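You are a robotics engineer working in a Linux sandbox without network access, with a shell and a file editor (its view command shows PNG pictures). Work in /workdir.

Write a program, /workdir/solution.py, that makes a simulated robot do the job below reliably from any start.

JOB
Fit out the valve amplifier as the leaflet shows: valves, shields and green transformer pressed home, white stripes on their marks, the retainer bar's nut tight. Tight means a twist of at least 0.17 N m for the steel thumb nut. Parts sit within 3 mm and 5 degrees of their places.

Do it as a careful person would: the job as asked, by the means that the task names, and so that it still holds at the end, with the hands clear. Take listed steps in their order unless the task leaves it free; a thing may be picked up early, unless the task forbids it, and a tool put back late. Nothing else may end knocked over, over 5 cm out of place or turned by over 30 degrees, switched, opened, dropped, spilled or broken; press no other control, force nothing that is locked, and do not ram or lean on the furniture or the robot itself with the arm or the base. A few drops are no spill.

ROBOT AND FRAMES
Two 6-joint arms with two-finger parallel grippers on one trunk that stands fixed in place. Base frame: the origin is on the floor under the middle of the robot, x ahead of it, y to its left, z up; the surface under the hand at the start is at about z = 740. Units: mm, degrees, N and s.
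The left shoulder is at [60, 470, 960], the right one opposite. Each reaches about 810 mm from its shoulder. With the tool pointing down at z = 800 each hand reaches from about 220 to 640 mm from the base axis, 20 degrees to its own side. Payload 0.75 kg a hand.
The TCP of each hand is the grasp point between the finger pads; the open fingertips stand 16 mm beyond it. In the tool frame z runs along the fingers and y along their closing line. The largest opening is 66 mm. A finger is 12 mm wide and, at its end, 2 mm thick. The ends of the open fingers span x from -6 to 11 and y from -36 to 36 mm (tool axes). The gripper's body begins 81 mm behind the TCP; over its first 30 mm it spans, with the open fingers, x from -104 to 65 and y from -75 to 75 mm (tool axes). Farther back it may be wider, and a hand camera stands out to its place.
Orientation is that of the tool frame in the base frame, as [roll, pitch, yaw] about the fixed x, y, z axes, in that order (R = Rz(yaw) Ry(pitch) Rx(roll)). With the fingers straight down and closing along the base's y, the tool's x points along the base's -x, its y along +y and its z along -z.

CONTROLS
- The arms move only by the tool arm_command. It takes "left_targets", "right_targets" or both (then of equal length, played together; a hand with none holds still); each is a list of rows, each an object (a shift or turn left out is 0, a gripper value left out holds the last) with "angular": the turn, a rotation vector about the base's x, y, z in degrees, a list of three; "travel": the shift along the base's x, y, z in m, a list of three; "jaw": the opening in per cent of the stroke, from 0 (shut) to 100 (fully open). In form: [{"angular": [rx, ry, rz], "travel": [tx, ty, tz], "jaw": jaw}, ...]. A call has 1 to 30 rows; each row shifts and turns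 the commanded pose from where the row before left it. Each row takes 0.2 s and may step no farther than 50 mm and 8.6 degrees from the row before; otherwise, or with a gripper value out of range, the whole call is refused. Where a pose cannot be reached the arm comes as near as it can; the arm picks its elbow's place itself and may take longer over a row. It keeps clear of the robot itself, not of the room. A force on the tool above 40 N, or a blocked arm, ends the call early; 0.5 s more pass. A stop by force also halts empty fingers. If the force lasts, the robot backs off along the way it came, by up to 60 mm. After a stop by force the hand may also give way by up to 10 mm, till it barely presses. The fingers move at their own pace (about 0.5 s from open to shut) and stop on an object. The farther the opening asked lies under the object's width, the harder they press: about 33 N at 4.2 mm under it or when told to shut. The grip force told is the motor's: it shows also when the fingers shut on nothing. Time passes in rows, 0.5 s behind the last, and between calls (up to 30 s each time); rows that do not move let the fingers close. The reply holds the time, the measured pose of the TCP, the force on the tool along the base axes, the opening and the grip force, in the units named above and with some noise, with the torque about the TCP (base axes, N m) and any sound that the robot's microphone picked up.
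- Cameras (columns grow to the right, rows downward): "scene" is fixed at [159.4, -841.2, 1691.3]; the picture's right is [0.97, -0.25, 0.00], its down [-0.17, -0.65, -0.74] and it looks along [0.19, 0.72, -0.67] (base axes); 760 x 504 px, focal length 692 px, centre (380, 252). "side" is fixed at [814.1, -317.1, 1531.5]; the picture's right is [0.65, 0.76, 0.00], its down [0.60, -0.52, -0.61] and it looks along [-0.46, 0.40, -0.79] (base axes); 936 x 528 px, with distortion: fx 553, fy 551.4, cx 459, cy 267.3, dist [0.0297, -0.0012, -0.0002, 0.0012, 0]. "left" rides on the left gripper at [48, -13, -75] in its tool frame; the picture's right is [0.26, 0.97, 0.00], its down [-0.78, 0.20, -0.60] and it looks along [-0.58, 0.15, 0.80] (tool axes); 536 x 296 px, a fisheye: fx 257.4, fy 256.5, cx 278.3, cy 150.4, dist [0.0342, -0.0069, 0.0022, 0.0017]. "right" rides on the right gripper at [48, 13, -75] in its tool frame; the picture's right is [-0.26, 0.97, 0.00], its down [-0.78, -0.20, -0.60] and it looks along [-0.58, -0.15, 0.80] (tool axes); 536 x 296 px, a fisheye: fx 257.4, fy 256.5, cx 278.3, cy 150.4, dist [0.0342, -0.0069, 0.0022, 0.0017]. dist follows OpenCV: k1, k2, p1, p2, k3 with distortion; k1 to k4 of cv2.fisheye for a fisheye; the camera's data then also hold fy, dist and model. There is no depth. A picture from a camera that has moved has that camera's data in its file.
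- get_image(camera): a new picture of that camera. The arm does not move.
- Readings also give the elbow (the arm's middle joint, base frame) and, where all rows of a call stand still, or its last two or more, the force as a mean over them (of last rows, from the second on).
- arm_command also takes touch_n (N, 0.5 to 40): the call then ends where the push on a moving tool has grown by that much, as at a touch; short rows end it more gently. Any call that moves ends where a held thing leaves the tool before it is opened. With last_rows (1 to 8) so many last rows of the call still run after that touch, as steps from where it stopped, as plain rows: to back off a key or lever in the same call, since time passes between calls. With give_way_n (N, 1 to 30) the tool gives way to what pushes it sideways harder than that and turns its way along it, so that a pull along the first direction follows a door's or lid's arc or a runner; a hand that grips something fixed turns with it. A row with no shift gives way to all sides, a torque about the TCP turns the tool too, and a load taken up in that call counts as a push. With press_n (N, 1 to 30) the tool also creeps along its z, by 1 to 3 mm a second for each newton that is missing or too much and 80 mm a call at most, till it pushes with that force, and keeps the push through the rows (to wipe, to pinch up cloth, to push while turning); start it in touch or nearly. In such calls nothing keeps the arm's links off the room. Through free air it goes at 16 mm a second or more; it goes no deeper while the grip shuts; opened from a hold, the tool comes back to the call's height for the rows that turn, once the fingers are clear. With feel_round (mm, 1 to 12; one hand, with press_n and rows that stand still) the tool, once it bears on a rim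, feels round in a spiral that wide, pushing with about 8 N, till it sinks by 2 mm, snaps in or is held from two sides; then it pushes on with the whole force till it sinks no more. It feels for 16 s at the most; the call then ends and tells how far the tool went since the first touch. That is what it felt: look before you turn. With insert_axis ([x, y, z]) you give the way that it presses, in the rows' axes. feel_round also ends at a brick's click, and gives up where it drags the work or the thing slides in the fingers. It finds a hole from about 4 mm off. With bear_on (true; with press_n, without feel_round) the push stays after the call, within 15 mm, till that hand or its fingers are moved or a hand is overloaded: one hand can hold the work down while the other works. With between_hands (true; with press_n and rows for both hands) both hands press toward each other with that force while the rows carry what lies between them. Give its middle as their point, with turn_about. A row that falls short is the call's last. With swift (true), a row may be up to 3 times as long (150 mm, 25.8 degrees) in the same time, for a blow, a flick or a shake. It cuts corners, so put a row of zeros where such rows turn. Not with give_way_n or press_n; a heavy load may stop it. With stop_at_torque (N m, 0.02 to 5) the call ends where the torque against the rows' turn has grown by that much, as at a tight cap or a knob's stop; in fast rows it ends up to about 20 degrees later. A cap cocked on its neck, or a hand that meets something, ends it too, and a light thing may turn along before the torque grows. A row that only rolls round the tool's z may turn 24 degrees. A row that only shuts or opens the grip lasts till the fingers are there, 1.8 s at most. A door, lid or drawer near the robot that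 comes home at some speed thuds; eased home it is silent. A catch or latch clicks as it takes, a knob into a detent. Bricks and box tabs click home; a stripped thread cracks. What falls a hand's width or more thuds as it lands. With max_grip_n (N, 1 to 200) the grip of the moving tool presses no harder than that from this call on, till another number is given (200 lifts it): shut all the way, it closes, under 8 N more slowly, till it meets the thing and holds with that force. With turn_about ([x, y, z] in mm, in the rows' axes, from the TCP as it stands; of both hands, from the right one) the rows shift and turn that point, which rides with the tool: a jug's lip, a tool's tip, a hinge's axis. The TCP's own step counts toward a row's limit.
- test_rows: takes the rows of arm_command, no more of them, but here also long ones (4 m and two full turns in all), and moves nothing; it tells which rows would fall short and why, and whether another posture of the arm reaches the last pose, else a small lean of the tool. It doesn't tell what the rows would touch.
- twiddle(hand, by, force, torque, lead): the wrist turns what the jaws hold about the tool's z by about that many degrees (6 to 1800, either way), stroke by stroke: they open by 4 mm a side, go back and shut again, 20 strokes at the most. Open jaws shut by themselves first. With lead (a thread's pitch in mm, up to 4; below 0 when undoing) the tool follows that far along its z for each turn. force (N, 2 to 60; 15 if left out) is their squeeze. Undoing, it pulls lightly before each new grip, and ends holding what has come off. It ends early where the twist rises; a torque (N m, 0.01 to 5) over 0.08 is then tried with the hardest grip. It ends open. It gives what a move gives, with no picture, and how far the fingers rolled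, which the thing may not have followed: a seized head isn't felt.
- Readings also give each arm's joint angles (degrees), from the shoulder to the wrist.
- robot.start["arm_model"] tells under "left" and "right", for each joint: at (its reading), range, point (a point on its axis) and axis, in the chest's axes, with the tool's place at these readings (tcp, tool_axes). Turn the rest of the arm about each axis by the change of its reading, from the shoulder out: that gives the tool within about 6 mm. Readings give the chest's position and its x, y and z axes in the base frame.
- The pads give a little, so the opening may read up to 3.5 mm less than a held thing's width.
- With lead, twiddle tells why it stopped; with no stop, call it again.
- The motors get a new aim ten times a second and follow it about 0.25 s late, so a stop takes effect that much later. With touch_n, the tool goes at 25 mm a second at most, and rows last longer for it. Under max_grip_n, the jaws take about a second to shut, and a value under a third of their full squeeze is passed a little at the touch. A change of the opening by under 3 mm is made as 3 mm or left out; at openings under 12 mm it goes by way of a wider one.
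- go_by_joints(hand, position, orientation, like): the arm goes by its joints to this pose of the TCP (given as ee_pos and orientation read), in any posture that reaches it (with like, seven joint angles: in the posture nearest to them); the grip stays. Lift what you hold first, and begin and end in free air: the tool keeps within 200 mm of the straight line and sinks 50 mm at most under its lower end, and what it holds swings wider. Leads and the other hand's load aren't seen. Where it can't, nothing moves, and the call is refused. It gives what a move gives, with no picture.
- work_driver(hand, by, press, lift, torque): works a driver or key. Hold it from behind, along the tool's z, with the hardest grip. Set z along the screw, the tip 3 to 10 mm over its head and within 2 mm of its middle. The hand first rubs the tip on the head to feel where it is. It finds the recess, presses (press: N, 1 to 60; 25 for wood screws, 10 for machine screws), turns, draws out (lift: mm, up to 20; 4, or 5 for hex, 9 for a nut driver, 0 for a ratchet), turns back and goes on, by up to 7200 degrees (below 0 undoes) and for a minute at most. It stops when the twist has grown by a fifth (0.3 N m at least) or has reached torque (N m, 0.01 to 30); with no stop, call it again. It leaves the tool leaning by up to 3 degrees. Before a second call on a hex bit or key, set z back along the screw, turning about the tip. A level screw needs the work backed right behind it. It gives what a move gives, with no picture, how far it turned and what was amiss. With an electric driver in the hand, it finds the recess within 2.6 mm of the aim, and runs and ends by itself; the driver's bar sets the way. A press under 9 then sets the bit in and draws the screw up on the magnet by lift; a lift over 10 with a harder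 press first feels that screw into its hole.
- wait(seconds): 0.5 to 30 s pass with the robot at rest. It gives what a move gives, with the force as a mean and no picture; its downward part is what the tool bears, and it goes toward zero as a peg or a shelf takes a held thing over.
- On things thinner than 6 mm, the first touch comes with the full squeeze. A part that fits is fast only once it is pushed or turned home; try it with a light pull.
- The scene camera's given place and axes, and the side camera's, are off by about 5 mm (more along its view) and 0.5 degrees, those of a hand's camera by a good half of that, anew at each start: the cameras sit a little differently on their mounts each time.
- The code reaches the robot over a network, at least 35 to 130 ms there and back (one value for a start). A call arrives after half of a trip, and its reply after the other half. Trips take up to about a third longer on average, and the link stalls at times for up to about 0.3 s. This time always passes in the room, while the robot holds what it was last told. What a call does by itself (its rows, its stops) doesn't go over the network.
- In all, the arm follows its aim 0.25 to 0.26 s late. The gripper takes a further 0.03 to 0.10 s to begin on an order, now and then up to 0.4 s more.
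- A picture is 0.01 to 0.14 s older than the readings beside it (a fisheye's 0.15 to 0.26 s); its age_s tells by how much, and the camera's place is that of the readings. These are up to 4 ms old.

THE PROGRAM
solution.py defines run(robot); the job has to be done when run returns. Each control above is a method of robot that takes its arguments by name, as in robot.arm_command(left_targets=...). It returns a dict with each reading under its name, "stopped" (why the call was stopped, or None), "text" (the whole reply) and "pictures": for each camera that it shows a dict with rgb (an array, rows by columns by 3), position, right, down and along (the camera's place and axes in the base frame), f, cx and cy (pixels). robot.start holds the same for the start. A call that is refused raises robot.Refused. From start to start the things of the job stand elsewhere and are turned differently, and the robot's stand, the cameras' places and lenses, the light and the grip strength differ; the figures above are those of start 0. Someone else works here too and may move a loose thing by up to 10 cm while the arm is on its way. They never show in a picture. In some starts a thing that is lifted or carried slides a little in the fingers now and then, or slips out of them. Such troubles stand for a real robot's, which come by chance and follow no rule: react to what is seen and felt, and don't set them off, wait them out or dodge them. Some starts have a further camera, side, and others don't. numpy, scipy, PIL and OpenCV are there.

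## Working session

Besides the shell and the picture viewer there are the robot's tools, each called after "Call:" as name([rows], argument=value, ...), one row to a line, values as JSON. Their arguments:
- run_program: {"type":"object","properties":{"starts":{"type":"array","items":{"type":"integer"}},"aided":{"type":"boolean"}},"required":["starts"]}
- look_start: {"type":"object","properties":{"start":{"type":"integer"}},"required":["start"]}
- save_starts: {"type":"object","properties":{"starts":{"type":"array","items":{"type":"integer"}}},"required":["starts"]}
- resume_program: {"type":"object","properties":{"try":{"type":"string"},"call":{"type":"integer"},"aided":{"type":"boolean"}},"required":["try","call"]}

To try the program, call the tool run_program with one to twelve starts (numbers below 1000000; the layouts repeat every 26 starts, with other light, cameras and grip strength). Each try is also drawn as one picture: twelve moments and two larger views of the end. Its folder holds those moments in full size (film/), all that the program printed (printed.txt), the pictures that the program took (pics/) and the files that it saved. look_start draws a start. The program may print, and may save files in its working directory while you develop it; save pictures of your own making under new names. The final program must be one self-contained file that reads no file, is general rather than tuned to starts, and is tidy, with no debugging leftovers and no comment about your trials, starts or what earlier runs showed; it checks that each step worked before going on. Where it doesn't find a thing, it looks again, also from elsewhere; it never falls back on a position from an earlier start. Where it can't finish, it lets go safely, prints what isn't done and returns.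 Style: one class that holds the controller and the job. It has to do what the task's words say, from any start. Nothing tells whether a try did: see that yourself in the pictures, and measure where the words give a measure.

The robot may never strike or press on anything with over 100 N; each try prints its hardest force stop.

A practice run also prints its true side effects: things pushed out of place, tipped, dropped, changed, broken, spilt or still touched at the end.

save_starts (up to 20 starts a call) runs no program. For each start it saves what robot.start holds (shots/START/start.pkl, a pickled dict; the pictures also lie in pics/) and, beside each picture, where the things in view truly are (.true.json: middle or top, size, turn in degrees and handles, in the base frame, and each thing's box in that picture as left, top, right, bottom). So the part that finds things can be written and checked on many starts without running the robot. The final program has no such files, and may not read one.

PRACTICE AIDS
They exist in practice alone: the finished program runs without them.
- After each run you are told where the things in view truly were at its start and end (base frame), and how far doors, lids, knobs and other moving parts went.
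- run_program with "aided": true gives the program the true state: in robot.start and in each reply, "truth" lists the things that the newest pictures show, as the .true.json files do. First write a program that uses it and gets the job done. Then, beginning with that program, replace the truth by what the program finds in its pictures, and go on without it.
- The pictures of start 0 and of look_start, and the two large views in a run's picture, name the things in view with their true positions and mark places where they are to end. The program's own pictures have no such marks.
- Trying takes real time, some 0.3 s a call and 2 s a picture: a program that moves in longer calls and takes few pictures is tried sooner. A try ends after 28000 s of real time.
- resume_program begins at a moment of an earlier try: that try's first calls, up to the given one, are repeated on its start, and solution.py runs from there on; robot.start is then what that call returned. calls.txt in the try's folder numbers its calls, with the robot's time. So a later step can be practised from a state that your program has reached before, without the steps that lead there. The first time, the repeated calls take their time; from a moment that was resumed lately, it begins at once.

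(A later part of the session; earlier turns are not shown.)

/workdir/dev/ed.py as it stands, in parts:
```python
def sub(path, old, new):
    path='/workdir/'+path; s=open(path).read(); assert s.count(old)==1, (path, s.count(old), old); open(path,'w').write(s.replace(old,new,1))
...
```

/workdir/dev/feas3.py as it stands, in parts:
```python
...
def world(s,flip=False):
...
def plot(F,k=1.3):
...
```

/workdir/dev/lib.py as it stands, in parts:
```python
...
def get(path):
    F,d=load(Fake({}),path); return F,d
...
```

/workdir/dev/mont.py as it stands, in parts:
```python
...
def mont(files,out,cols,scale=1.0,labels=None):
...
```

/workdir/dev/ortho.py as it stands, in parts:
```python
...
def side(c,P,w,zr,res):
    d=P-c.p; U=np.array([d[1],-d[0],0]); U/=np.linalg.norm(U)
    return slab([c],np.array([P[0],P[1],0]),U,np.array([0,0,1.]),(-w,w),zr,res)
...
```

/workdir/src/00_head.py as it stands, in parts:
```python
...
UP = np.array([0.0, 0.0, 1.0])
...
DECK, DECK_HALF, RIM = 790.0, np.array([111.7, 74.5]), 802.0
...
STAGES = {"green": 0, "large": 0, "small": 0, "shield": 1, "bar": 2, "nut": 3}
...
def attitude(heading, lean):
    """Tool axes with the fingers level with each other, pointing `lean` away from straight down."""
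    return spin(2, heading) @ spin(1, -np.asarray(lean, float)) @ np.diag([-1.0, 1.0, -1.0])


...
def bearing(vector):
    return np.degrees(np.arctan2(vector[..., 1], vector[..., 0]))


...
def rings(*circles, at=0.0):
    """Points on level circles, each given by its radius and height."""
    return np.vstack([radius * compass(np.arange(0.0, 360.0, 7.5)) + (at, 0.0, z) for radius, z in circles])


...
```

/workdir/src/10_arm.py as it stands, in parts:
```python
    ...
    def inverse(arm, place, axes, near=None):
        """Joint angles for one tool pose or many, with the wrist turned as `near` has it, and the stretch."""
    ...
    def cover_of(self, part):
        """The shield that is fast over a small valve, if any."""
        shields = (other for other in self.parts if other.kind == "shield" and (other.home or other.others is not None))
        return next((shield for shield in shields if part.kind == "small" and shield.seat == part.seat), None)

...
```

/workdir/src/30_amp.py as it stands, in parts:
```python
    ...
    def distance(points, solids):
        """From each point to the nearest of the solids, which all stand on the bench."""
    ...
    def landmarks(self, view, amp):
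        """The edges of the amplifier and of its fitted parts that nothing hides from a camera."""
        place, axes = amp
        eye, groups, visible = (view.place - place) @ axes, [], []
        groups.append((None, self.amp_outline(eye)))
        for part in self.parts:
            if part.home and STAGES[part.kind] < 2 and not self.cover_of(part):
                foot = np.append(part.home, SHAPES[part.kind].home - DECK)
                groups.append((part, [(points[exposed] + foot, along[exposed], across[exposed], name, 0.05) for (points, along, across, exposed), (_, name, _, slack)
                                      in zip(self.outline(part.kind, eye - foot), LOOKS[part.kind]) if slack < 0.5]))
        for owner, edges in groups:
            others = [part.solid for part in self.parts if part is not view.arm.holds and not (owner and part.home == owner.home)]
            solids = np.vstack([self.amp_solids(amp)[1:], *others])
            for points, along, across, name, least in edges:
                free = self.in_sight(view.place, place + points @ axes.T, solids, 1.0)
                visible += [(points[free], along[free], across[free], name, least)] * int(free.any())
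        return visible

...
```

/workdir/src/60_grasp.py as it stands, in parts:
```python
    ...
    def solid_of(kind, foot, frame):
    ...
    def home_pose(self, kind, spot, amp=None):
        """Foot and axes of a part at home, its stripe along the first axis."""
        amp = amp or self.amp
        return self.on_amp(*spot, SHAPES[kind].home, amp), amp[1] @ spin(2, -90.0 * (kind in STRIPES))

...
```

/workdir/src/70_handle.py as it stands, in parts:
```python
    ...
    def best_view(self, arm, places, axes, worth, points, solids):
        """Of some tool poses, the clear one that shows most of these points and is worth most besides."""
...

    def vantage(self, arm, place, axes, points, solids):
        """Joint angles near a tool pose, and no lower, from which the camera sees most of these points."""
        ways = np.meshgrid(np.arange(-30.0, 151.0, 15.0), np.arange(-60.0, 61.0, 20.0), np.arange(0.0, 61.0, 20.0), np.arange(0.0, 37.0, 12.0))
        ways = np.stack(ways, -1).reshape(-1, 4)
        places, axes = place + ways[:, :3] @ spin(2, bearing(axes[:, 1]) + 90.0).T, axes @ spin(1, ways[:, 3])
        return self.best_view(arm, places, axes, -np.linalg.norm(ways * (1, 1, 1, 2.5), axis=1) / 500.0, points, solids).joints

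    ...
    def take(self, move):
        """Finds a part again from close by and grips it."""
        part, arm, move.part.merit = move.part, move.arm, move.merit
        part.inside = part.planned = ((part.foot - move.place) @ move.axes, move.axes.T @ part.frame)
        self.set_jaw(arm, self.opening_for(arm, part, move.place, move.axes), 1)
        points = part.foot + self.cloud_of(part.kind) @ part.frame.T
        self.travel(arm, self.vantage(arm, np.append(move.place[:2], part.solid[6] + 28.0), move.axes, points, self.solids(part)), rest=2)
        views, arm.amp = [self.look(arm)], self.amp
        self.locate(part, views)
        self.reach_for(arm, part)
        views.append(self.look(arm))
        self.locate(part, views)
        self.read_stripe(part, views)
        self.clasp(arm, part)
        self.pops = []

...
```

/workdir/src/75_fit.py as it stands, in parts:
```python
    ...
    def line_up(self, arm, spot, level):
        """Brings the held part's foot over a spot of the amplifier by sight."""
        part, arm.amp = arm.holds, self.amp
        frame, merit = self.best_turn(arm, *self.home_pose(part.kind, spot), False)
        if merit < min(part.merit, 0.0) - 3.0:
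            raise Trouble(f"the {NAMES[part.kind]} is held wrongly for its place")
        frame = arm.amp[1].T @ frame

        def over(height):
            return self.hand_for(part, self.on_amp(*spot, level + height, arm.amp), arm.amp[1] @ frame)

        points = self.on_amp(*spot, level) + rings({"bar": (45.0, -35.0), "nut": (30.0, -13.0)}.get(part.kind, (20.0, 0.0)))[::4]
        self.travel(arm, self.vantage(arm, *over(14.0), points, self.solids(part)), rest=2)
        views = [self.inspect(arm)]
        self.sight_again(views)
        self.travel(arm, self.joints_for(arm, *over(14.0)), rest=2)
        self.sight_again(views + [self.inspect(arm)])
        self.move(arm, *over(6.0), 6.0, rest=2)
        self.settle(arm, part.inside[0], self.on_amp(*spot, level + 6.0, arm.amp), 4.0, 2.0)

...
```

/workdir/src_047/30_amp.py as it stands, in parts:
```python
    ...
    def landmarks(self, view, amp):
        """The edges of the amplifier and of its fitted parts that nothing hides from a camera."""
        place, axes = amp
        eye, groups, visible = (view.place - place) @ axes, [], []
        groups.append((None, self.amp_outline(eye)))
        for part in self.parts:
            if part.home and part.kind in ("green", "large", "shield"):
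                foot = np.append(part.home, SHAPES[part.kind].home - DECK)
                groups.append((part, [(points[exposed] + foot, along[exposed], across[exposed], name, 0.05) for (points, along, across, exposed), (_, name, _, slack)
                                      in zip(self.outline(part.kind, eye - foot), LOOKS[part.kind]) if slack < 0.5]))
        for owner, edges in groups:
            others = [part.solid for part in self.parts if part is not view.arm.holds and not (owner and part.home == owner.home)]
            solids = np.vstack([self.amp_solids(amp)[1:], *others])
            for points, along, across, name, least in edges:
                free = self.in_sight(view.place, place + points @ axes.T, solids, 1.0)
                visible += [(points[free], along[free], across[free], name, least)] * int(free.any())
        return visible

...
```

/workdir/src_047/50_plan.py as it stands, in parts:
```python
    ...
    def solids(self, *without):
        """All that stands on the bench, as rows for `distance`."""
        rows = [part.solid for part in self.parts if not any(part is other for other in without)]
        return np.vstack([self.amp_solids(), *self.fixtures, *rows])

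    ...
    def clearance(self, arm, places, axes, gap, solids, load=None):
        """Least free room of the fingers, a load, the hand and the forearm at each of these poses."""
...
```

```bash
cd /workdir/dev; export PYTHONPATH=$PYTHONPATH:.; python3 - <<'EOF'
from ed import *
sub('src/30_amp.py','''            if part.home and STAGES[part.kind] < 2 and not self.cover_of(part):''','''            if part.home and part.kind in ("green", "large", "shield"):''')
sub('src/70_handle.py','''    def vantage(self, arm, place, axes, points, solids):
        """Joint angles near a tool pose, and no lower, from which the camera sees most of these points."""''','''    def vantage(self, arm, place, axes, points, solids, aside=0.0):
        """Joint angles near a tool pose, and no lower, from which the camera sees most of these points; `aside` asks for a view from the side."""''')
sub('src/70_handle.py','''        return self.best_view(arm, places, axes, -np.linalg.norm(ways * (1, 1, 1, 2.5), axis=1) / 500.0, points, solids).joints''','''        worth = aside * np.abs(ways[:, 1]) / (90.0 + np.abs(ways[:, 0])) - np.linalg.norm(ways * (1, 1, 1, 2.5), axis=1) / 500.0
        return self.best_view(arm, places, axes, worth, points, solids).joints''')
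sub('src/70_handle.py','''move.axes, points, self.solids(part)), rest=2)''','''move.axes, points, self.solids(part), 0.3), rest=2)''')
sub('src/75_fit.py','''rings({"bar": (45.0, -35.0), "nut": (30.0, -13.0)}.get(part.kind, (20.0, 0.0)))[::4]''','''rings({"bar": (45.0, -35.0), "nut": (30.0, -13.0), "shield": (26.0, RIM - level)}.get(part.kind, (20.0, 0.0)))[::4]''')
EOF
cat feas3.py; cat plan_plot.py | head -40
```

```text
from lib import *
DIRS={(1,555):65,(4,323):106,(6,611):-10,(6,406):2,(6,394):-51,(14,389):-23,(15,382):38,(17,530):-83,(18,338):150}
def world(s,flip=False):
    F,d=get('/workdir/runs/031_start0/survey.pkl'); F.parts=[]; upgrade(F); F.sightings=[]; F.field[:]=99
    for a in F.arms.values(): a.error[:]=0
    th=things(s); a=[t for t in th if t['name']=='valve amplifier'][0]
    F.amp=(np.array([*a['centre'][:2],DECK])-spin(2,a['yaw'])@(0,1,0),spin(2,a['yaw'])); F.fixtures=[]
    for t in th:
        k=KIND.get(t['name']); c=np.array(t['centre'],float); z=t['size']
        if k in SHAPES:
            fr=spin(2,t['yaw']-90*(k in STRIPES)) if t['tilt']<45 else spin(2,DIRS[s,int(c[0])]+180*flip)@spin(1,90)
            p=F.new_part(k,c-fr[:,2]*SHAPES[k].height/2,fr,1.); p.doubt=3. if k in STRIPES else np.inf; F.parts.append(p)
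        elif k=='rest': F.fixtures.append(np.array([*c[:2],t['yaw'],z[0]/2,z[1]/2,0,TABLE+20]))
        elif t['name']!='valve amplifier': F.fixtures.append(np.array([*c[:2],t['yaw'],z[0]/2,z[1]/2,0,t['foot_top_z'][1]]))
    if not any(t['name']=='valve rack' for t in th) or not any(t['name']=='wooden rest' for t in th):
        sv=[p for p in SURV if sno(p)==s]
        if sv:
            G,d=get(sv[0]); G.parts=[]; G.fixtures=[]; G.find_bench(d['views']); G.find_fixtures(d['views']); dy=wrap(bearing(G.amp[1][:,0])-a['yaw'])
            if not any(t['name']=='valve rack' for t in th):
                for r in G.fixtures: r[:2]+=(F.amp[0]-G.amp[0])[:2]; F.fixtures.append(r)
        b=F.loose('bar')[0]; F.fixtures.append(np.array([*b.foot[:2], bearing(b.frame[:, 0]), 20.0, 24.0, 0.0, TABLE + 20.0]))
    P=np.array([p.foot for p in F.parts]); F.middle=(P[:,1].min()+P[:,1].max())/2; F.back=P[:,0].max()+45; F.front=237 if P[:,0].min()<310 else 290
    return F
def plot(F,k=1.3):
    im=np.full((int(520*k),int(600*k),3),255,np.uint8)
    px=lambda p:(int((F.middle+300-p[1])*k),int((720-p[0])*k))
    for r in F.solids():
        R=spin(2,r[2])[:2,:2]; pts=np.array([px(r[:2]+R@(np.array([sx*r[3],sy*r[4]])+r[5]*compass(np.array(a))[:2])) for sx,sy,a0 in ((1,1,0),(-1,1,90),(-1,-1,180),(1,-1,270)) for a in np.arange(a0,a0+91.,30)])
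        cv2.polylines(im,[pts],True,(0,0,0))
    for p in F.parts:
        cv2.putText(im,p.kind[:2],px(p.foot),0,.45,(200,0,0)); cv2.line(im,px(p.foot),px(p.foot+p.frame[:,2]*56),(0,0,255))
    cv2.line(im,px((F.front,-900)),px((F.front,900)),(0,160,0))
    return im
def simulate(F):
    out=[]; worst=99
    for k,q in F.steps():
        if not F.loose(k): out.append(k+' none'); continue
        for _ in range(8):
            m=F.next_move(k,q); p=m.part
            if m.merit<-50: out.append('STUCK '+p.kind); worst=-99; F.put_at(p,*F.home_pose(k,q)); p.home=p.seat=q; break
            ax=p.frame.T@m.axes; lean=np.degrees(np.arctan2(np.cross(ax[:, 1], UP) @ ax[:, 2], -ax[2, 2]))
            out.append('%s%s%s%s %.0f/%.0f'%('>' if m.aside else '',p.kind[:2],'_'*int(p.frame[2,2]<.7),m.arm.side[0].upper()+'_'*bool(m.aside and m.aside[1][2,2]<.7),m.merit,lean)); worst=min(worst,m.merit)
            F.put_at(p,*(m.aside or F.home_pose(k,q))); p.moves+=1
            if not m.aside: p.home=p.seat=q; break
    return worst,out
if __name__=='__main__':
  for s in map(int,sys.argv[1:]):
    t0=time.process_time(); F=world(s%100,s>=100); worst,out=simulate(F)
    print(s,'%.0fs yaw%.0f WORST %.1f'%(time.process_time()-t0,bearing(F.amp[1][:,0]),worst),' | '.join(out),flush=True)
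from feas2 import *
ims=[]
for s in map(int,sys.argv[1:]):
    F=world(s); k=1.0; im=np.full((520,640,3),235,np.uint8); px=lambda p:(int(320-(p[1]-F.middle)*k),int(520-(p[0]-220)*k))
    g=F.grid(220+520-np.arange(520.),F.middle+320-np.arange(640.),745.)
    im[F.distance(g,F.amp_solids())<0]=(170,90,90); im[F.distance(g+55*UP,F.amp_solids()[1:])<0]=(60,60,60); im[F.distance(g,np.array(F.fixtures))<0]=(210,170,110)
    for p in F.parts:
        im[F.distance(g*(1,1,0),[p.solid])<0]={'small':(90,90,200),'large':(0,0,120),'green':(0,150,0),'shield':(150,150,150),'nut':(0,0,0),'bar':(120,70,20)}[p.kind]
        m=[t.merit.max() for t in F.tables_of(p)]; cv2.putText(im,'%.0f/%.0f'%tuple(np.maximum(m,-9)),tuple(np.add(px(p.foot),(-18,-18))),0,.42,(220,0,0),1)
    for a in F.arms.values():
        for r in (600,700): cv2.circle(im,px(a.shoulder),r,(0,160,160),1)
    cv2.line(im,px((F.back,-900)),px((F.back,900)),(0,0,0)); cv2.putText(im,'%d mid %.0f back %.0f'%(s,F.middle,F.back),(5,15),0,.5,(0,0,0)); ims.append(im)
mont(ims,'/tmp/m.png',3,1.0,['']*20)
```

```bash
cd /workdir/dev; export PYTHONPATH=$PYTHONPATH:.; (python3 feas3.py 10 16 1 15 > /tmp/f1.txt 2>&1 &) ; python3 feas3.py 3 6 > /tmp/f2.txt 2>&1; cat > pp.py <<'EOF'
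from feas3 import *
mont([plot(world(int(s)),1.0) for s in sys.argv[1:]],'/tmp/m.png',3,1.0,sys.argv[1:])
EOF
python3 pp.py 10 16 3 6 1 15; sleep 20; cat /tmp/f1.txt /tmp/f2.txt
```

```text
10 62s yaw-13 WORST -2.5 >laR -1/30 | laR -3/50 | laR 7/40 | grR 9/40 | smR 10/25 | smR 10/15 | smR 11/15 | shR 8/25 | shR 9/20 | shR 9/15 | >baR 3/0 | baL 3/40 | nuR 2/45
16 66s yaw-176 WORST 3.3 >laR 4/45 | >laR 4/10 | laL 3/50 | >smR 10/30 | smL 9/35 | smL 10/25 | smL 8/-10 | laL 10/30 | grL 10/15 | shL 8/35 | shL 9/25 | shL 9/15 | baL 6/40 | nuL 4/35
1 208s yaw76 WORST -0.6 smL 9/40 | smL 10/15 | >sm_R_ -1/125 | >shR 12/15 | >sm_L_ 6/95 | sm_L 7/70 | >laR 11/15 | >grR 9/35 | grL 9/5 | laL 7/40 | laL 11/15 | shL 9/10 | shL 9/20 | shL 9/15 | baL 6/15 | nuL 7/0
3 89s yaw-89 WORST -11.2 >grR 3/55 | laR 7/45 | grR 10/25 | >smR 10/40 | >smR 9/40 | smL 9/45 | smL 10/0 | smL -2/25 | laL 10/20 | shL 9/15 | shL 9/15 | shL 9/15 | baL 6/30 | >nuL -11/20 | nuL 5/25
6 226s yaw-85 WORST -20.6 >laL -3/40 | laL 5/35 | grL 10/35 | >sm_R 4/70 | smL 10/25 | >sm_R 3/60 | smL 10/15 | >sm_R_ -21/130 | >sm_R 6/65 | smL 10/15 | laL 10/20 | shL 9/15 | shL 9/15 | shL 9/15 | baL 6/30 | nuL 5/25
```

View /tmp/m.png

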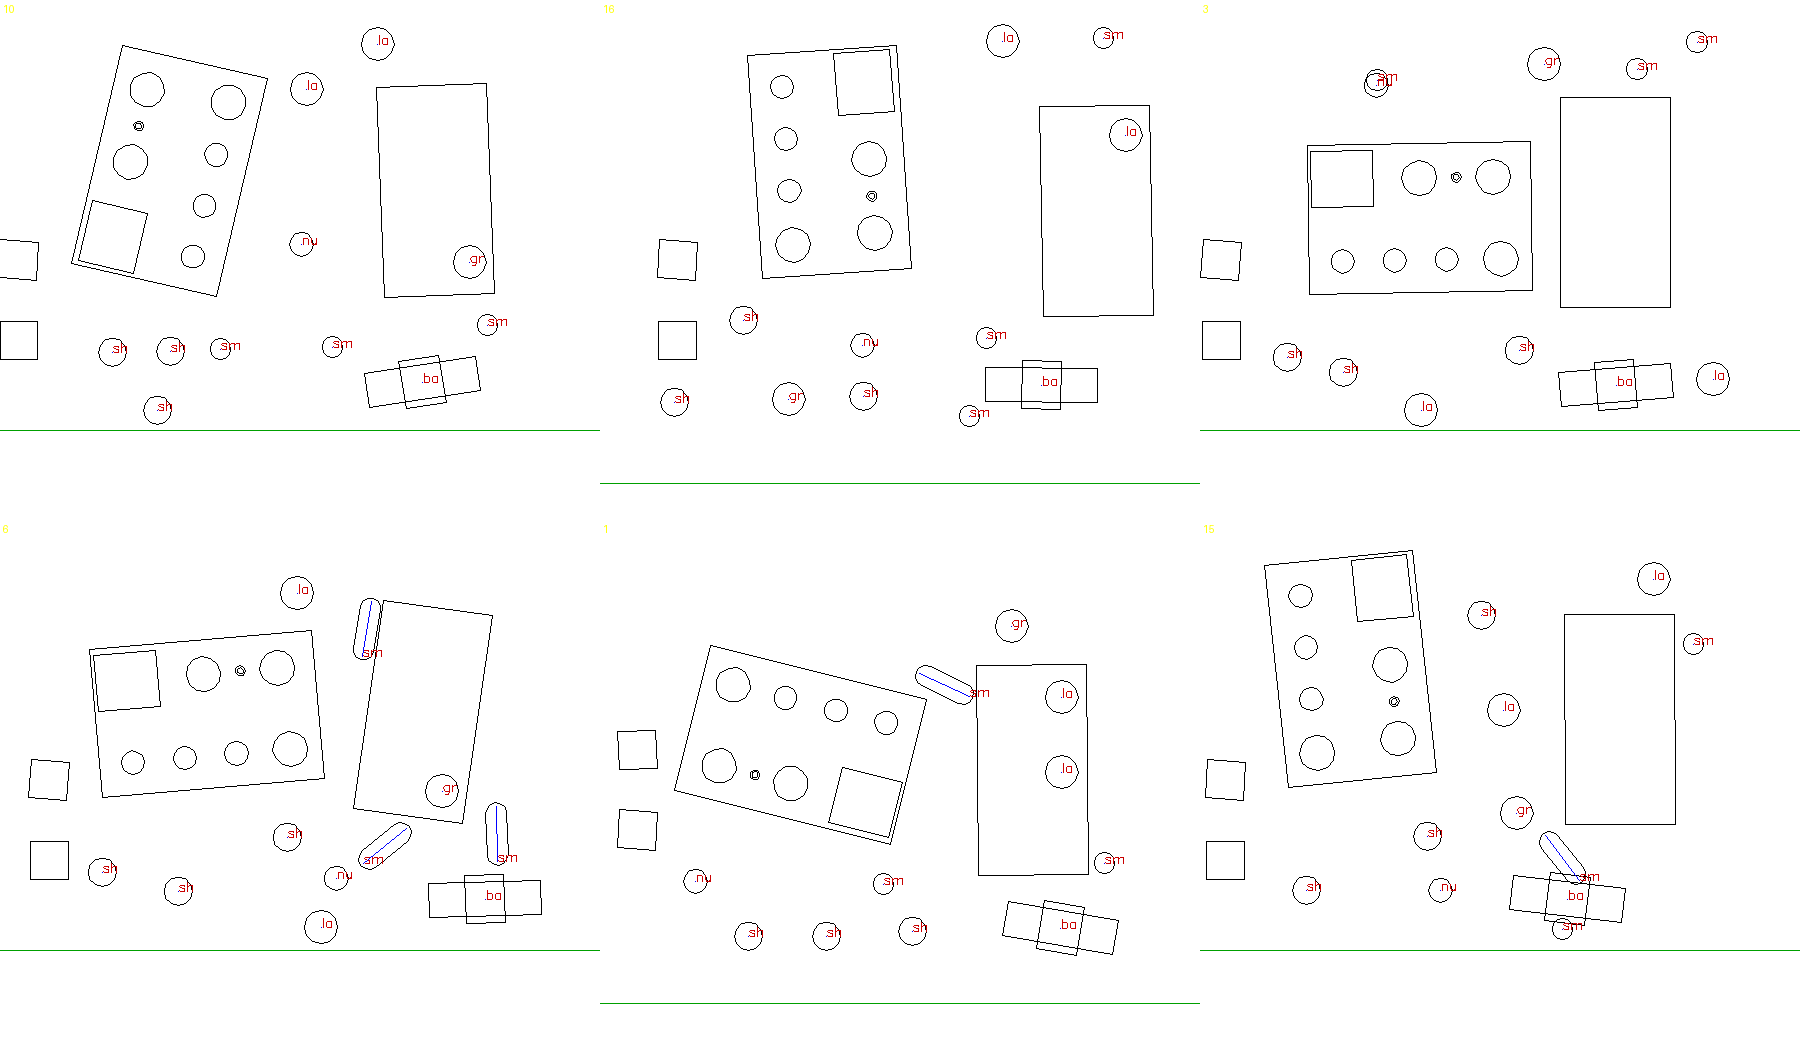

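```bash
cd /workdir; grep -v "^dump\|settle\|regrip\|swivel\|inspect\|confirm" runs/047_start36/printed.txt | cut -c1-190 | head -120
```

```text
  #67 read_stripe(0) doubt inf dir 3.2 true (-152.0, 0)
  #67 read_stripe(0) doubt inf dir -3.9 true (-12.0, 0)
  #67 read_stripe(0) doubt 6.1 dir -158.6 true (-160.0, 0)
  #67 take_stock(0) bar[333.,-294.,750.]1.08 green[453.,-341.,753.]1.09 large[628.,-181.,740.]1.19 large[673.,-252.,739.]1.00 shield[308.,-29.,739.]1.24 shield[367.,-42.,739.]1.14 shield[367
  #67 next_move(0) ==== large (74.0, 41.0): large at [673.,-252.,739.] right merit -0.9 lean 30 head 44 h 59 aside [412.,-145.,740.] t 83
  #78 read_stripe(0) doubt 1.6 dir -160.6 true (-160.0, 0)
  #91 touch_down(4) [1.9,-0.1,11.8]
  #94 advance(27) state vaam:822/-13
  #94 next_move(0) ==== large (74.0, 41.0): large at [628.,-181.,740.] right merit -2.1 lean 45 head 64 h 44 aside None t 147
  #105 read_stripe(0) doubt inf dir -3.9 true (-12.0, 0)
  #111 sight_again(0) fit 0.74 share 0.98 n 50 off [-0.1,-0.3,1.5] [0.8,0.4,0.4] | true-est (tool x,y,z) [-1.,-1.3,-1.4] tilt 12 est [6.6,9.3]
  #113 sight_again(0) fit 0.89 share 0.93 n 51 off [0.,-0.4,1.2] [0.9,0.4,0.6] | true-est (tool x,y,z) [-0.4,-1.5,-0.1] tilt 1 est [-1.,-0.6]
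  #128 aim_over(9) [5.,-0.5,17.]
  #130 touch_down(2) [4.5,-0.7,20.4]
  #131 seek(1) True [0.5,-2.7,13.]
  #134 touch_down(3) [-0.4,-1.3,22.5]
  advance raised: the large valve did not go into its socket
large valve: the large valve did not go into its socket
  sight_again raised: the amplifier is not where it was
  advance raised: the amplifier is not where it was
large valve: the amplifier is not where it was
  #178 look_again(38) bar[333.,-294.,750.]1.08 green[453.,-341.,753.]1.09 large[613.,-62.,860.]0.89 large[413.,-145.,740.]1.15 shield[307.,-28.,739.]1.25 shield[367.,-42.,740.]1.18 shield[36
  #185 touch_down(4) [1.3,3.9,12.9]
  #188 advance(48) state vaam:822/-9
  #188 next_move(0) ==== large (74.0, 41.0): large at [553.,-171.,741.] right merit -2.2 lean 50 head -255 h 44 aside None t 289
  #201 read_stripe(0) doubt inf dir 0.0 true (-12.0, 0)
  #208 sight_again(0) fit 0.72 share 0.89 n 56 off [-0.6,-1.5,0.3] [0.6,0.1,0.6] | true-est (tool x,y,z) [-0.5,-1.,-0.5] tilt 12 est [8.9,7.6]
  #210 sight_again(0) fit 0.83 share 0.89 n 58 off [-0.2,-1.8,-0.] [0.9,0.1,1.] | true-est (tool x,y,z) [-0.9,-1.,-0.6] tilt 3 est [-2.,-1.9]
  #223 aim_over(7) [6.9,4.6,60.1]
  #226 touch_down(3) [-1.2,-4.,44.6]
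  #233 seek(7) False [4.4,-2.7,42.7]
  advance raised: the large valve did not go into its socket
large valve: the large valve did not go into its socket
  #237 sight_again(0) fit 0.53 share 0.94 n 79 off [0.8,0.3,0.2] [0.9,0.1,1.] | true-est (tool x,y,z) [-0.3,-0.9,-1.8] tilt 12 est [1.6,12.8]
  #239 sight_again(0) fit 0.42 share 0.79 n 113 off [0.2,-0.1,0.9] [-0.1,0.3,0.1] | true-est (tool x,y,z) [-0.1,-0.7,-0.5] tilt 1 est [0.1,-0.9]
  #243 aim_over(2) [1.8,0.4,7.5]
  #246 touch_down(3) [0.3,0.4,-2.2]
  #249 touch_down(3) [0.6,0.1,2.]
  #250 read_stripe(0) doubt inf dir -32.2 true (-46.0, 1)
   STOPPED 261 stopped in row 5 (right hand): the force on the tool passed its limit at 40 N (the reading
  lower raised: the right arm was stopped: stopped in row 5 (right hand): the force on the tool passed its limit at 40 N (the readings are from after the stop); the commanded pose is now the
  advance raised: the right arm was stopped: stopped in row 5 (right hand): the force on the tool passed its limit at 40 N (the readings are from after the stop); the commanded pose is now t
large valve: the right arm was stopped: stopped in row 5 (right hand): the force on the tool passed its limit at 40 N (the readings are from after the stop); the commanded pose is now the me
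  #262 next_move(0) ==== large (0.0, 41.0): large at [558.,4.,794.] left merit 7.8 lean 40 head -37 h 59 aside None t 415
  #267 sight_again(0) fit 0.67 share 0.92 n 107 off [-0.,0.3,0.3] [-0.2,0.2,-0.1]
  #274 sight_again(0) fit 0.67 share 0.91 n 161 off [-0.2,0.2,0.2] [-0.2,0.2,-0.1]
  #274 read_stripe(0) doubt inf dir -52.2 true (-66.0, 0)
  #278 read_stripe(0) doubt inf dir -52.2 true (-66.0, 2)
  #303 read_stripe(0) doubt inf dir 40.9 true (28.0, 1)
  #318 read_stripe(0) doubt inf dir 90.6 true (76.0, 0)
  #319 read_stripe(0) doubt inf dir 90.6 true (76.0, 0)
  #320 read_stripe(0) doubt inf dir 90.6 true (76.0, 0)
  #321 read_stripe(0) doubt inf dir 90.6 true (76.0, 0)
  #322 read_stripe(0) doubt inf dir 90.6 true (76.0, 0)
  #323 read_stripe(0) doubt inf dir 90.6 true (76.0, 0)
  advance raised: the stripe of the large valve could not be brought to its mark
large valve: the stripe of the large valve could not be brought to its mark
  #327 sight_again(0) fit 0.82 share 0.88 n 57 off [0.5,-0.4,-0.9] [-0.3,0.1,0.] | true-est (tool x,y,z) [1.2,0.6,-1.9] tilt 12 est [10.7,-6.1]
  #329 sight_again(0) fit 0.73 share 0.90 n 147 off [-0.6,0.4,0.3] [-0.4,0.3,-0.3] | true-est (tool x,y,z) [1.3,1.5,-1.3] tilt 0 est [0.1,-0.3]
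  #334 aim_over(3) [0.3,-0.1,2.3]
  #336 touch_down(2) [-1.7,-0.1,-1.6]
  #339 touch_down(3) [0.8,-0.7,2.5]
  #340 read_stripe(0) doubt inf dir 132.5 true (118.0, 1)
  #341 read_stripe(0) doubt inf dir 132.5 true (118.0, 1)
  #351 touch_down(1) [0.7,1.1,-0.6]
  #362 read_stripe(0) doubt inf dir 121.2 true (107.0, 0)
  #363 read_stripe(0) doubt inf dir 121.2 true (107.0, 0)
  #364 read_stripe(0) doubt inf dir 121.2 true (107.0, 0)
  #365 read_stripe(0) doubt inf dir 121.2 true (107.0, 0)
  #366 read_stripe(0) doubt inf dir 121.2 true (107.0, 0)
  #367 read_stripe(0) doubt inf dir 121.2 true (107.0, 0)
  advance raised: the stripe of the large valve could not be brought to its mark
large valve: the stripe of the large valve could not be brought to its mark
  #376 touch_down(4) [0.5,-0.7,14.6]
  #379 advance(10) state vaam:822/-9
  #379 next_move(0) ==== green (80.0, -41.0): green at [453.,-341.,753.] right merit 9.7 lean 40 head -19 h 54 aside None t 575
  #390 read_stripe(0) doubt inf dir 3.2 true (-152.0, 0)
  #396 sight_again(0) fit 0.77 share 0.93 n 62 off [-0.9,-0.7,0.6] [0.4,-0.2,0.4] | true-est (tool x,y,z) [-0.3,0.3,0.1] tilt 1 est [0.6,-0.6]
  #398 sight_again(0) fit 0.72 share 0.90 n 119 off [-0.5,-0.8,0.4] [0.5,-0.,0.4] | true-est (tool x,y,z) [-2.1,-1.6,0.7] tilt 1 est [-2.6,-2.1]
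  #406 aim_over(7) [0.9,-0.5,0.3]
  #408 touch_down(2) [0.2,-0.8,3.7]
  #411 seek(3) True [0.3,0.6,-2.5]
  #415 touch_down(4) [0.8,0.4,0.9]
  #416 read_stripe(0) doubt inf dir 58.1 true (-89.0, 1)
  #443 read_stripe(0) doubt 2.6 dir -141.5 true (-140.0, 0)
  #452 read_stripe(0) doubt 0.9 dir -139.7 true (-140.0, 1)
  #465 read_stripe(0) doubt 1.1 dir -99.5 true (-101.0, 1)
  #467 touch_down(2) [0.2,-0.2,2.7]
   HEARD 469 ['heard: snap']
  #469 press(2) True [0.4,-0.,-0.9] turn 0.4 from 0.2
  #474 sight_again(0) fit 0.73 share 0.84 n 170 off [0.3,0.5,-0.3] [0.2,0.1,0.5]
  #474 read_stripe(0) doubt 1.5 dir -100.3 true (-100.0, 0)
  #474 stripe_miss(2) -0.9 fit 0.94 true -1.0
  #474 advance(95) state vaam:822/-9 grtr:823/-10
  #474 next_move(0) ==== small (26.0, -41.0): small at [390.,-360.,739.] right merit 9.7 lean 25 head -196 h 35 aside None t 711
  #492 sight_again(0) fit 0.64 share 0.83 n 120 off [-0.2,-0.3,-0.1] [0.4,-0.2,0.4] | true-est (tool x,y,z) [0.2,-1.3,-1.4] tilt 1 est [-0.,1.2]
  #494 sight_again(0) fit 0.68 share 0.77 n 183 off [-0.,-0.4,-0.3] [0.5,-0.4,0.4] | true-est (tool x,y,z) [-0.1,-0.9,-2.2] tilt 1 est [0.4,0.3]
  #499 aim_over(4) [0.1,0.7,2.2]
  #502 touch_down(3) [-0.9,0.1,0.4]
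  #504 touch_down(2) [-0.1,0.2,3.2]
  #506 touch_down(2) [0.6,0.3,2.1]
   HEARD 511 ['heard: snap']
  #511 press(5) True [-0.1,-0.4,-1.8] turn -120.6 from -120.4
  #514 advance(40) state vaam:822/-9 smva:824 grtr:823/-10
  #514 next_move(0) ==== small (-26.0, -41.0): small at [369.,-204.,740.] right merit 10.4 lean 20 head -269 h 43 aside None t 774
  #526 sight_again(0) fit 0.67 share 0.94 n 95 off [0.2,0.5,-1.1] [0.6,-0.8,0.5] | true-est (tool x,y,z) [0.8,-0.2,-3.5] tilt 1 est [0.2,1.3]
  #528 sight_again(0) fit 0.67 share 0.85 n 167 off [-1.2,-0.3,0.1] [0.3,0.1,0.1] | true-est (tool x,y,z) [-0.7,-0.4,-0.9] tilt 0 est [-0.8,-0.3]
  #535 aim_over(5) [1.5,1.9,6.7]
  #538 touch_down(3) [0.6,1.2,3.8]
  #539 seek(1) True [0.5,-0.,-3.6]
  #541 touch_down(2) [1.,0.3,1.9]
  #543 touch_down(2) [0.1,0.4,1.9]
   HEARD 547 ['heard: snap']
  #547 press(4) True [-0.1,0.2,-1.6] turn -74.8 from -74.6
  #550 advance(36) state vaam:822/-9 smva:824 smva:824 grtr:823/-10
  #550 next_move(0) ==== small (-78.0, -41.0): small at [368.,-92.,740.] right merit 9.8 lean 10 head -89 h 27 aside None t 827
  #567 sight_again(0) fit 0.65 share 0.95 n 72 off [-0.7,-0.7,-0.5] [0.2,-0.1,-0.] | true-est (tool x,y,z) [1.7,-1.3,-1.7] tilt 1 est [0.3,0.6]
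  #569 sight_again(0) fit 0.65 share 0.81 n 128 off [-1.1,-0.5,0.4] [0.6,-0.1,0.1] | true-est (tool x,y,z) [1.4,-0.6,-0.7] tilt 1 est [-0.,-0.1]
  #573 aim_over(1) [0.8,1.7,5.5]
  #575 touch_down(2) [-1.3,0.,0.4]
```

```bash
cd /workdir; grep  "====\|raised\|STOPPED\|END\|HEARD" runs/048_start42/printed.txt | cut -c1-190 | head -70;  grep  "====\|raised\|STOPPED\|END\|HEARD" runs/047_start29/printed.txt | cut -c1-190 | tail -32
```

```text
  #79 next_move(0) ==== large (0.0, 41.0): large at [676.,-109.,740.] right merit 3.8 lean 45 head 26 h 44 aside [385.,89.,740.] t 144
  #109 next_move(0) ==== large (0.0, 41.0): large at [582.,-232.,752.] right merit 3.9 lean 15 head -2 h 59 aside [455.,-81.,740.] t 193
  #134 next_move(0) ==== large (0.0, 41.0): large at [457.,-79.,740.] right merit 2.2 lean 65 head -239 h 59 aside None t 234
   HEARD 171 ['heard: snap']
  #178 next_move(0) ==== small (-78.0, -41.0): small at [681.,-210.,740.] right merit 9.6 lean 35 head 45 h 27 aside [445.,-81.,740.] t 308
  #204 next_move(0) ==== small (-78.0, -41.0): small at [446.,-81.,740.] left merit 9.5 lean 35 head -68 h 43 aside None t 350
  advance raised: the small valve did not snap in
   STOPPED 248 stopped in row 2 (left hand): the force on the tool passed its limit at 40 N (the readings
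  advance raised: the small valve did not snap in
  #290 next_move(0) ==== small (-26.0, -41.0): small at [379.,-94.,741.] left merit 9.8 lean 25 head -41 h 35 aside None t 470
   HEARD 322 ['heard: snap']
  #325 next_move(0) ==== small (26.0, -41.0): small at [445.,-79.,737.] left merit 9.9 lean 40 head -23 h 43 aside None t 518
  advance raised: a small valve is not where it was
  #401 next_move(0) ==== small (26.0, -41.0): small at [302.,-78.,740.] left merit 10.3 lean 20 head -39 h 43 aside None t 614
   HEARD 441 ['heard: snap']
  #444 next_move(0) ==== large (74.0, 41.0): large at [385.,90.,740.] left merit 8.8 lean 30 head 75 h 59 aside None t 687
   HEARD 491 ['heard: snap']
  #501 next_move(0) ==== green (80.0, -41.0): green at [315.,103.,740.] left merit 10.3 lean 15 head -167 h 42 aside None t 778
   HEARD 535 ['heard: snap']
  #540 next_move(0) ==== small (-78.0, -41.0): small at [453.,-98.,748.] right merit 6.5 lean 85 head -246 h 27 aside [375.,-81.,750.] t 839
  #565 next_move(0) ==== small (-78.0, -41.0): small at [373.,-83.,750.] right merit 6.7 lean 60 head -45 h 29 aside [325.,-41.,740.] t 895
  #587 next_move(0) ==== small (-78.0, -41.0): small at [325.,-41.,739.] left merit 6.8 lean 30 head 7 h 43 aside None t 935
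   HEARD 619 ['heard: snap']
  #622 next_move(0) ==== shield (-78.0, -41.0): shield at [395.,149.,740.] left merit 7.9 lean 35 head 13 h 58 aside None t 989
  sight_again raised: the amplifier is not where it was
  advance raised: the amplifier is not where it was
  sight_again raised: the amplifier is not where it was
  advance raised: the amplifier is not where it was
  #729 next_move(0) ==== shield (-78.0, -41.0): shield at [321.,28.,738.] left merit 7.9 lean 35 head -97 h 58 aside None t 1124
   HEARD 758 ['heard: pop']
  advance raised: a small valve popped out under its shield
END {('small', (-78.0, -41.0)): 3, ('small', (26.0, -41.0)): 1, ('shield', (-78.0, -41.0)): 3} left [('small', (-78.0, -41.0)), ('shield', (-78.0, -41.0)), ('shield', (-26.0, -41.0)), ('shie
  #229 next_move(0) ==== small (26.0, -41.0): small at [682.,-158.,741.] right merit 10.0 lean 40 head 38 h 27 aside [328.,23.,740.] t 325
  #257 next_move(0) ==== small (26.0, -41.0): small at [653.,-98.,741.] right merit 9.5 lean 40 head 32 h 43 aside [388.,-107.,740.] t 375
  #282 next_move(0) ==== small (26.0, -41.0): small at [389.,-106.,741.] left merit 9.5 lean 40 head -22 h 43 aside None t 414
   HEARD 320 ['heard: snap']
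  #323 next_move(0) ==== small (-26.0, -41.0): small at [329.,24.,739.] left merit 10.0 lean 15 head -37 h 27 aside None t 475
   HEARD 356 ['heard: snap']
  #359 next_move(0) ==== small (-78.0, -41.0): small at [639.,162.,755.] left merit -0.8 lean 25 head -60 h 43 aside None t 528
   HEARD 395 ['heard: snap']
  #398 next_move(0) ==== large (0.0, 41.0): large at [310.,115.,740.] left merit 10.4 lean 20 head -29 h 59 aside None t 586
   HEARD 461 ['heard: snap']
  #466 next_move(0) ==== shield (26.0, -41.0): shield at [371.,17.,739.] left merit 8.9 lean 15 head -39 h 45 aside None t 674
   HEARD 499 ['heard: snap']
  #502 next_move(0) ==== shield (-26.0, -41.0): shield at [361.,249.,740.] left merit 9.4 lean 15 head -98 h 32 aside None t 720
   HEARD 543 ['heard: snap']
  #546 next_move(0) ==== shield (-78.0, -41.0): shield at [347.,193.,739.] left merit 9.4 lean 15 head 21 h 32 aside None t 777
   HEARD 579 ['heard: snap']
  #582 next_move(0) ==== bar (37.0, 41.0): bar at [337.,-80.,750.] left merit 6.1 lean 30 head -84 h 10 aside None t 826
  #616 next_move(0) ==== nut (37.0, 41.0): nut at [639.,162.,740.] left merit -10.0 lean 20 head -53 h 17 aside [328.,3.,740.] t 870
  advance raised: the fingers met something over a thumb nut
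  #625 next_move(0) ==== nut (37.0, 41.0): nut at [635.,163.,740.] left merit -12.6 lean 20 head -53 h 17 aside [328.,3.,740.] t 885
  advance raised: neither hand can take the thumb nut to its place
  #626 next_move(0) ==== nut (37.0, 41.0): nut at [635.,163.,740.] left merit -12.6 lean 20 head -53 h 17 aside [328.,3.,740.] t 889
  advance raised: neither hand can take the thumb nut to its place
  #627 next_move(0) ==== nut (37.0, 41.0): nut at [635.,163.,740.] left merit -12.6 lean 20 head -53 h 17 aside [328.,3.,740.] t 892
  advance raised: neither hand can take the thumb nut to its place
  #627 next_move(0) ==== nut (37.0, 41.0): nut at [635.,163.,740.] left merit -12.6 lean 20 head -53 h 17 aside [328.,3.,740.] t 892
  advance raised: neither hand can take the thumb nut to its place
  #627 next_move(0) ==== nut (37.0, 41.0): nut at [635.,163.,740.] left merit -12.6 lean 20 head -53 h 17 aside [328.,3.,740.] t 892
  advance raised: neither hand can take the thumb nut to its place
  #627 next_move(0) ==== nut (37.0, 41.0): nut at [635.,163.,740.] left merit -12.6 lean 20 head -53 h 17 aside [328.,3.,740.] t 892
  advance raised: neither hand can take the thumb nut to its place
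END {('nut', (37.0, 41.0)): 7} left [('nut', (37.0, 41.0))] real 1204 cpu 101
```

```bash
cd /workdir/dev; export PYTHONPATH=$PYTHONPATH:.; cat > t40.py <<'EOF'
from feas3 import *
F=world(10); F.parts=[]
foot,frame=F.home_pose('large',(74.,41.)); print(foot,bearing(F.amp[1][:,0]))
for arm in F.arms.values():
  for h in (59,74,84):
    print(arm.side,h); heads=np.arange(-30,100,5.) if arm.side=='right' else np.arange(-100,20,5.)
    print('    ',' '.join('%7d'%x for x in heads[::1]))
    for lean in range(35,91,5):
        axes=attitude(heads,np.full(len(heads),lean)); places=foot+h*UP-axes@(3,0,6.)
        j,st=F.inverse(arm,places,axes); room=F.clearance(arm,places,axes,44,F.solids()); room2=F.clearance(arm,places,axes,33,F.solids())
        body = places[:, None] + F.body @ np.swapaxes(axes, -1, -2); own=F.distance(body.astype(np.float32), [F.solid_of('large', foot, frame)]).min(-1)
        print('%3d '%lean,' '.join('%3d/%3d'%(min(r,r2,o-3),s) if s<605 else '       ' for r,r2,o,s in zip(room,room2,own,st)))
EOF
python3 t40.py | cut -c1-220
```

```text
[630.1  -15.67 791.5 ] -13.0
left 59
        -100     -95     -90     -85     -80     -75     -70     -65     -60     -55     -50     -45     -40     -35     -30     -25     -20     -15     -10      -5       0       5      10      15
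 35                                                                                                                                                                                                 
 40                                                                                                                                                                                                 
 45                                                                                                                                                                                                 
 50                                                                   -3/604  -4/599  -2/596  -4/594  -1/593   2/594   4/596   6/600                                                                
 55                                                           -1/601  -3/594  -4/588  -2/584  -4/582  -1/582   1/582   3/585   3/589   3/595   3/602                                                
 60                                                   -3/601  -1/592  -2/585  -3/579  -2/575  -3/572  -1/572  -1/573  -2/575  -2/580  -2/586  -1/594  -1/603                                        
 65                                                   -3/595  -1/585  -3/577  -4/571  -2/567  -3/564  -1/563   0/564  -1/567  -2/572  -1/579   0/587   0/596                                        
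 70                                           -3/601  -3/590  -1/580  -2/572  -4/565  -2/561  -4/558  -1/557   0/558   0/561   0/566   0/573   0/582   0/592   0/603                                
 75                                           -2/598  -2/587   0/577  -2/568  -4/561  -2/557  -4/554  -1/553   1/554   1/557   1/562   1/569   3/578   2/589   1/600                                
 80                                           -2/597  -2/585   0/575  -4/566  -4/559  -4/554  -4/552  -4/551  -8/552  -8/555  -8/560  -8/568  -8/577  -8/587  -8/599                                
 85                                           -2/598  -1/586   0/575 -11/566 -12/560 -13/554 -12/552 -11/551 -10/552 -20/555 -20/561 -20/568 -20/577 -20/588 -20/600                                
 90                                           -2/600   0/588  -1/577 -10/569 -11/562 -12/557 -11/554 -10/553 -15/554 -22/557 -31/563 -25/570 -29/579 -32/590 -25/602                                
left 74
        -100     -95     -90     -85     -80     -75     -70     -65     -60     -55     -50     -45     -40     -35     -30     -25     -20     -15     -10      -5       0       5      10      15
 35                                                                                                                                                                                                 
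 40                                                                                                                                                                                                 
 45                                                                                                                                                                                                 
 50                                                                           -4/600  -2/597  -2/595  -1/594   2/595   4/597   7/601                                                                
 55                                                           -1/601  -2/594  -4/589  -2/585  -4/583  -1/582   1/583   4/586   7/590  10/595  13/602                                                
 60                                                   -3/601  -1/592  -2/585  -3/579  -2/575  -3/572  -1/572   1/573   4/575   7/580   7/586   8/594   8/603                                        
 65                                                   -3/594  -1/585  -2/577  -4/571  -2/566  -2/564  -1/563   0/564   0/567   0/572   0/578   0/586   0/596                                        
 70                                           -2/600  -3/589  -1/579  -2/571  -4/565  -2/560  -4/557  -1/556   0/557   0/561   0/566   0/572   0/581   0/591   0/602                                
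 75                                           -2/597  -2/586   0/575  -2/567  -4/560  -1/555  -4/552  -1/552   1/553   1/556   1/561   1/568   3/577   2/587   1/599                                
 80                                           -2/596  -2/584   0/573  -2/565  -4/558  -1/553  -3/550  -1/549   1/550   4/553   4/559   5/566   6/575   6/586   4/598                                
 85                                           -2/596  -1/584   0/573  -2/564  -3/557  -1/552  -2/549  -1/548  -5/550  -5/553  -5/558  -5/566  -5/575  -5/586  -5/598                                
 90                                           -2/598   0/585  -1/575  -7/566  -7/559  -7/554  -7/551  -7/550 -10/551 -17/555 -17/560 -17/567 -17/577 -17/587 -17/600                                
left 84
        -100     -95     -90     -85     -80     -75     -70     -65     -60     -55     -50     -45     -40     -35     -30     -25     -20     -15     -10      -5       0       5      10      15
 35                                                                                                                                                                                                 
 40                                                                                                                                                                                                 
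 45                                                                                                                                                                                                 
 50                                                                           -2/601  -1/597  -2/595   0/595   2/596   4/598   7/602                                                                
 55                                                           -1/602  -1/595  -4/589  -2/586  -2/583   0/583   2/583   4/586   7/590  10/596  13/603                                                
 60                                                   -3/601  -1/593  -1/585  -3/579  -2/575  -2/573   0/572   2/573   4/576   7/580  10/586  13/594  13/603                                        
 65                                                   -3/594  -1/585  -2/577  -4/571  -2/566  -2/564  -1/563   1/564   4/567   7/572   8/578   8/586   8/596                                        
 70                                           -2/600  -3/589  -1/579  -2/571  -4/564  -2/560  -2/557  -1/556   1/557   0/560   0/565   0/572   1/581   1/591   0/602                                
 75                                           -2/597  -2/585   0/575  -2/566  -4/560  -1/555  -2/552  -1/551   1/552   1/555   1/561   1/568   3/576   2/587   1/599                                
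 80                                           -2/595  -2/583   0/572  -2/564  -4/557  -1/552  -2/549  -1/548   1/549   4/553   4/558   5/565   6/574   6/585   4/597                                
 85                                           -2/595  -1/583   0/572  -2/563  -3/556   0/551  -2/548  -1/547   1/548   4/552   4/557   4/565   4/574   4/585   4/597                                
 90                                           -2/596   0/584   0/573  -2/565  -2/557   0/552  -2/549  -1/549  -7/550  -7/553  -7/559  -7/566  -7/575  -7/586  -7/598                                
right 59
         -30     -25     -20     -15     -10      -5       0       5      10      15      20      25      30      35      40      45      50      55      60      65      70      75      80      85      90      95
 35                                                                                                                                                                                                                 
 40                                                                                                   -4/602  -2/601  -1/601  -3/601  -1/604                                                                        
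 45                                                                           -1/601  -3/595  -2/591  -4/588  -1/587  -2/586  -3/587  -3/590  -3/593  -3/598                                                        
 50                                                                    1/597  -1/589  -4/583  -2/579  -4/575  -3/574  -2/573  -3/574  -3/577  -4/581  -3/587  -3/594  -2/602                                        
 55                                                            3/597   0/587  -2/579  -3/573  -2/568  -4/564  -2/562  -2/562  -3/563  -2/566  -4/570  -3/576  -2/584  -3/593  -1/602                                
 60                                                   -2/600  -2/589   0/579  -2/571  -2/564  -2/558  -3/554  -2/552  -2/552  -3/553  -3/556  -3/561  -4/568  -3/576  -2/585   0/596                                
 65                                                   -2/595  -1/583   0/573  -1/564  -3/556  -2/550  -3/546  -3/544  -2/543  -3/545  -3/548  -4/553  -3/560  -3/569  -1/579   1/590   2/602                        
 70                                                    0/591   0/579   0/568  -1/558  -4/551  -2/544  -4/540  -2/538  -1/537  -3/539  -3/542  -3/548  -3/555  -2/564   0/574   1/586   3/599                        
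 75                                            1/603   1/589   2/576   0/565  -2/555  -3/547  -2/540  -4/536  -2/533  -1/533  -2/535  -2/538  -4/544  -4/551  -1/561   0/571   1/584   3/597                        
 80                                           -8/602  -8/588  -8/575  -7/564  -4/554  -4/545  -4/539  -4/534  -4/531  -2/531  -2/533  -2/536  -3/542  -2/550  -2/559  -2/570  -2/583  -2/596                        
 85                                          -20/603 -20/589 -19/576  -9/564 -11/554 -13/545 -13/539 -12/534  -8/532  -8/531  -8/533  -8/537  -9/542  -9/550  -9/560  -9/571  -9/583  -9/597                        
 90                                                  -28/591 -20/578 -14/566 -10/556 -12/548 -12/541 -12/536 -10/534 -12/533 -11/535 -13/539 -11/545 -16/552 -16/562 -14/573 -16/586 -15/600                        
right 74
         -30     -25     -20     -15     -10      -5       0       5      10      15      20      25      30      35      40      45      50      55      60      65      70      75      80      85      90      95
 35                                                                                                                                                                                                                 
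 40                                                                                                   -4/604  -1/602  -1/602  -3/603                                                                                
 45                                                                            0/602  -1/597  -2/592  -4/589  -1/588  -2/587  -3/588  -1/591  -3/595  -2/600                                                        
 50                                                                    1/598  -1/590  -2/584  -2/580  -4/576  -1/574  -2/574  -3/575  -1/578  -4/582  -2/588  -3/594  -1/602                                        
 55                                                            4/597   0/588  -2/580  -3/573  -2/568  -3/564  -2/562  -2/562  -3/563  -1/566  -4/571  -3/577  -2/584  -1/593   0/603                                
 60                                                    7/600   3/589   0/579  -2/571  -2/564  -2/558  -3/554  -2/552  -2/552  -3/553  -2/556  -3/561  -4/568  -1/576   0/585   0/596                                
 65                                                    0/595   0/583   0/573  -1/563  -2/556  -2/550  -3/546  -2/544  -2/543  -3/545  -2/548  -3/553  -3/560  -1/569   0/578   1/590   2/602                        
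 70                                            0/604   0/591   0/578   0/567  -1/558  -4/550  -2/544  -3/539  -2/537  -1/536  -3/538  -2/542  -3/547  -2/554   0/563   0/573   1/585   3/598                        
 75                                            1/602   1/588   2/575   0/564  -2/554  -3/546  -2/539  -4/535  -2/532  -1/532  -2/533  -2/537  -4/543  -2/550   0/559   0/570   1/582   3/596                        
 80                                            4/601   4/587   3/574   0/562  -2/552  -3/543  -1/537  -4/532  -2/530   0/529  -2/531  -2/535  -3/540  -1/548   0/557   0/569   2/581   3/595                        
 85                                           -5/601  -5/587  -5/574  -5/562  -2/552  -2/543  -1/536  -3/532  -2/529   0/529  -1/530  -2/534  -3/540  -1/548   0/557   1/569   3/581   4/595                        
 90                                          -17/603 -17/589 -17/576  -8/564  -7/553  -7/545  -7/538  -7/534  -7/531  -1/531  -1/532  -2/536  -2/542  -1/550  -1/559  -1/570  -1/583  -1/597                        
right 84
         -30     -25     -20     -15     -10      -5       0       5      10      15      20      25      30      35      40      45      50      55      60      65      70      75      80      85      90      95
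 35                                                                                                                                                                                                                 
 40                                                                                                            0/603  -1/603  -3/604                                                                                
 45                                                                            0/603  -1/598   0/593  -2/590   0/589  -2/588  -3/589  -1/592  -1/596  -1/601                                                        
 50                                                                    1/598   0/591  -2/585  -2/580  -2/577  -1/575  -2/575  -3/576  -1/579  -2/583  -1/588  -1/595   0/603                                        
 55                                                            4/598   1/588   0/580  -2/574  -2/569  -3/565   0/563  -2/563  -3/564  -1/567  -2/571  -1/577   0/585  -1/594   0/603                                
 60                                                    7/601   4/590   2/580   0/571  -2/564  -2/558  -3/555   0/552  -2/552  -3/553  -2/557  -2/561  -2/568  -1/576   0/585   2/596                                
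 65                                                    6/595   3/583   0/573  -1/563  -2/556  -2/550  -3/546  -2/544  -2/543  -3/545  -2/548  -3/553  -1/560  -1/569   0/578   3/590   3/602                        
 70                                            0/604   0/590   0/578   0/567  -1/557  -2/549  -2/543  -3/539  -2/537  -1/536  -3/538  -2/541  -2/547  -1/554   0/563   1/573   3/585   3/598                        
 75                                            1/601   1/587   2/575   0/563  -1/553  -1/545  -2/539  -4/534  -2/532  -1/531  -2/533  -2/536  -2/542  -2/550   0/559   1/570   3/582   3/595                        
 80                                            4/600   4/586   3/573   0/561  -1/551  -2/542  -1/536  -4/531  -2/529   0/528  -2/530  -2/534  -2/539   0/547   0/557   1/568   3/580   3/594                        
 85                                            4/600   4/586   3/573   0/561  -2/550  -2/542  -1/535  -3/531  -2/528   0/527  -1/529  -2/533  -2/539   0/547   0/556   1/567   3/580   4/594                        
 90                                           -7/602  -7/587  -7/574  -7/562  -1/552  -2/543   0/537  -2/532  -2/529   0/529   0/531  -2/534  -2/540   0/548   0/558   1/569   3/582   4/596                        
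```

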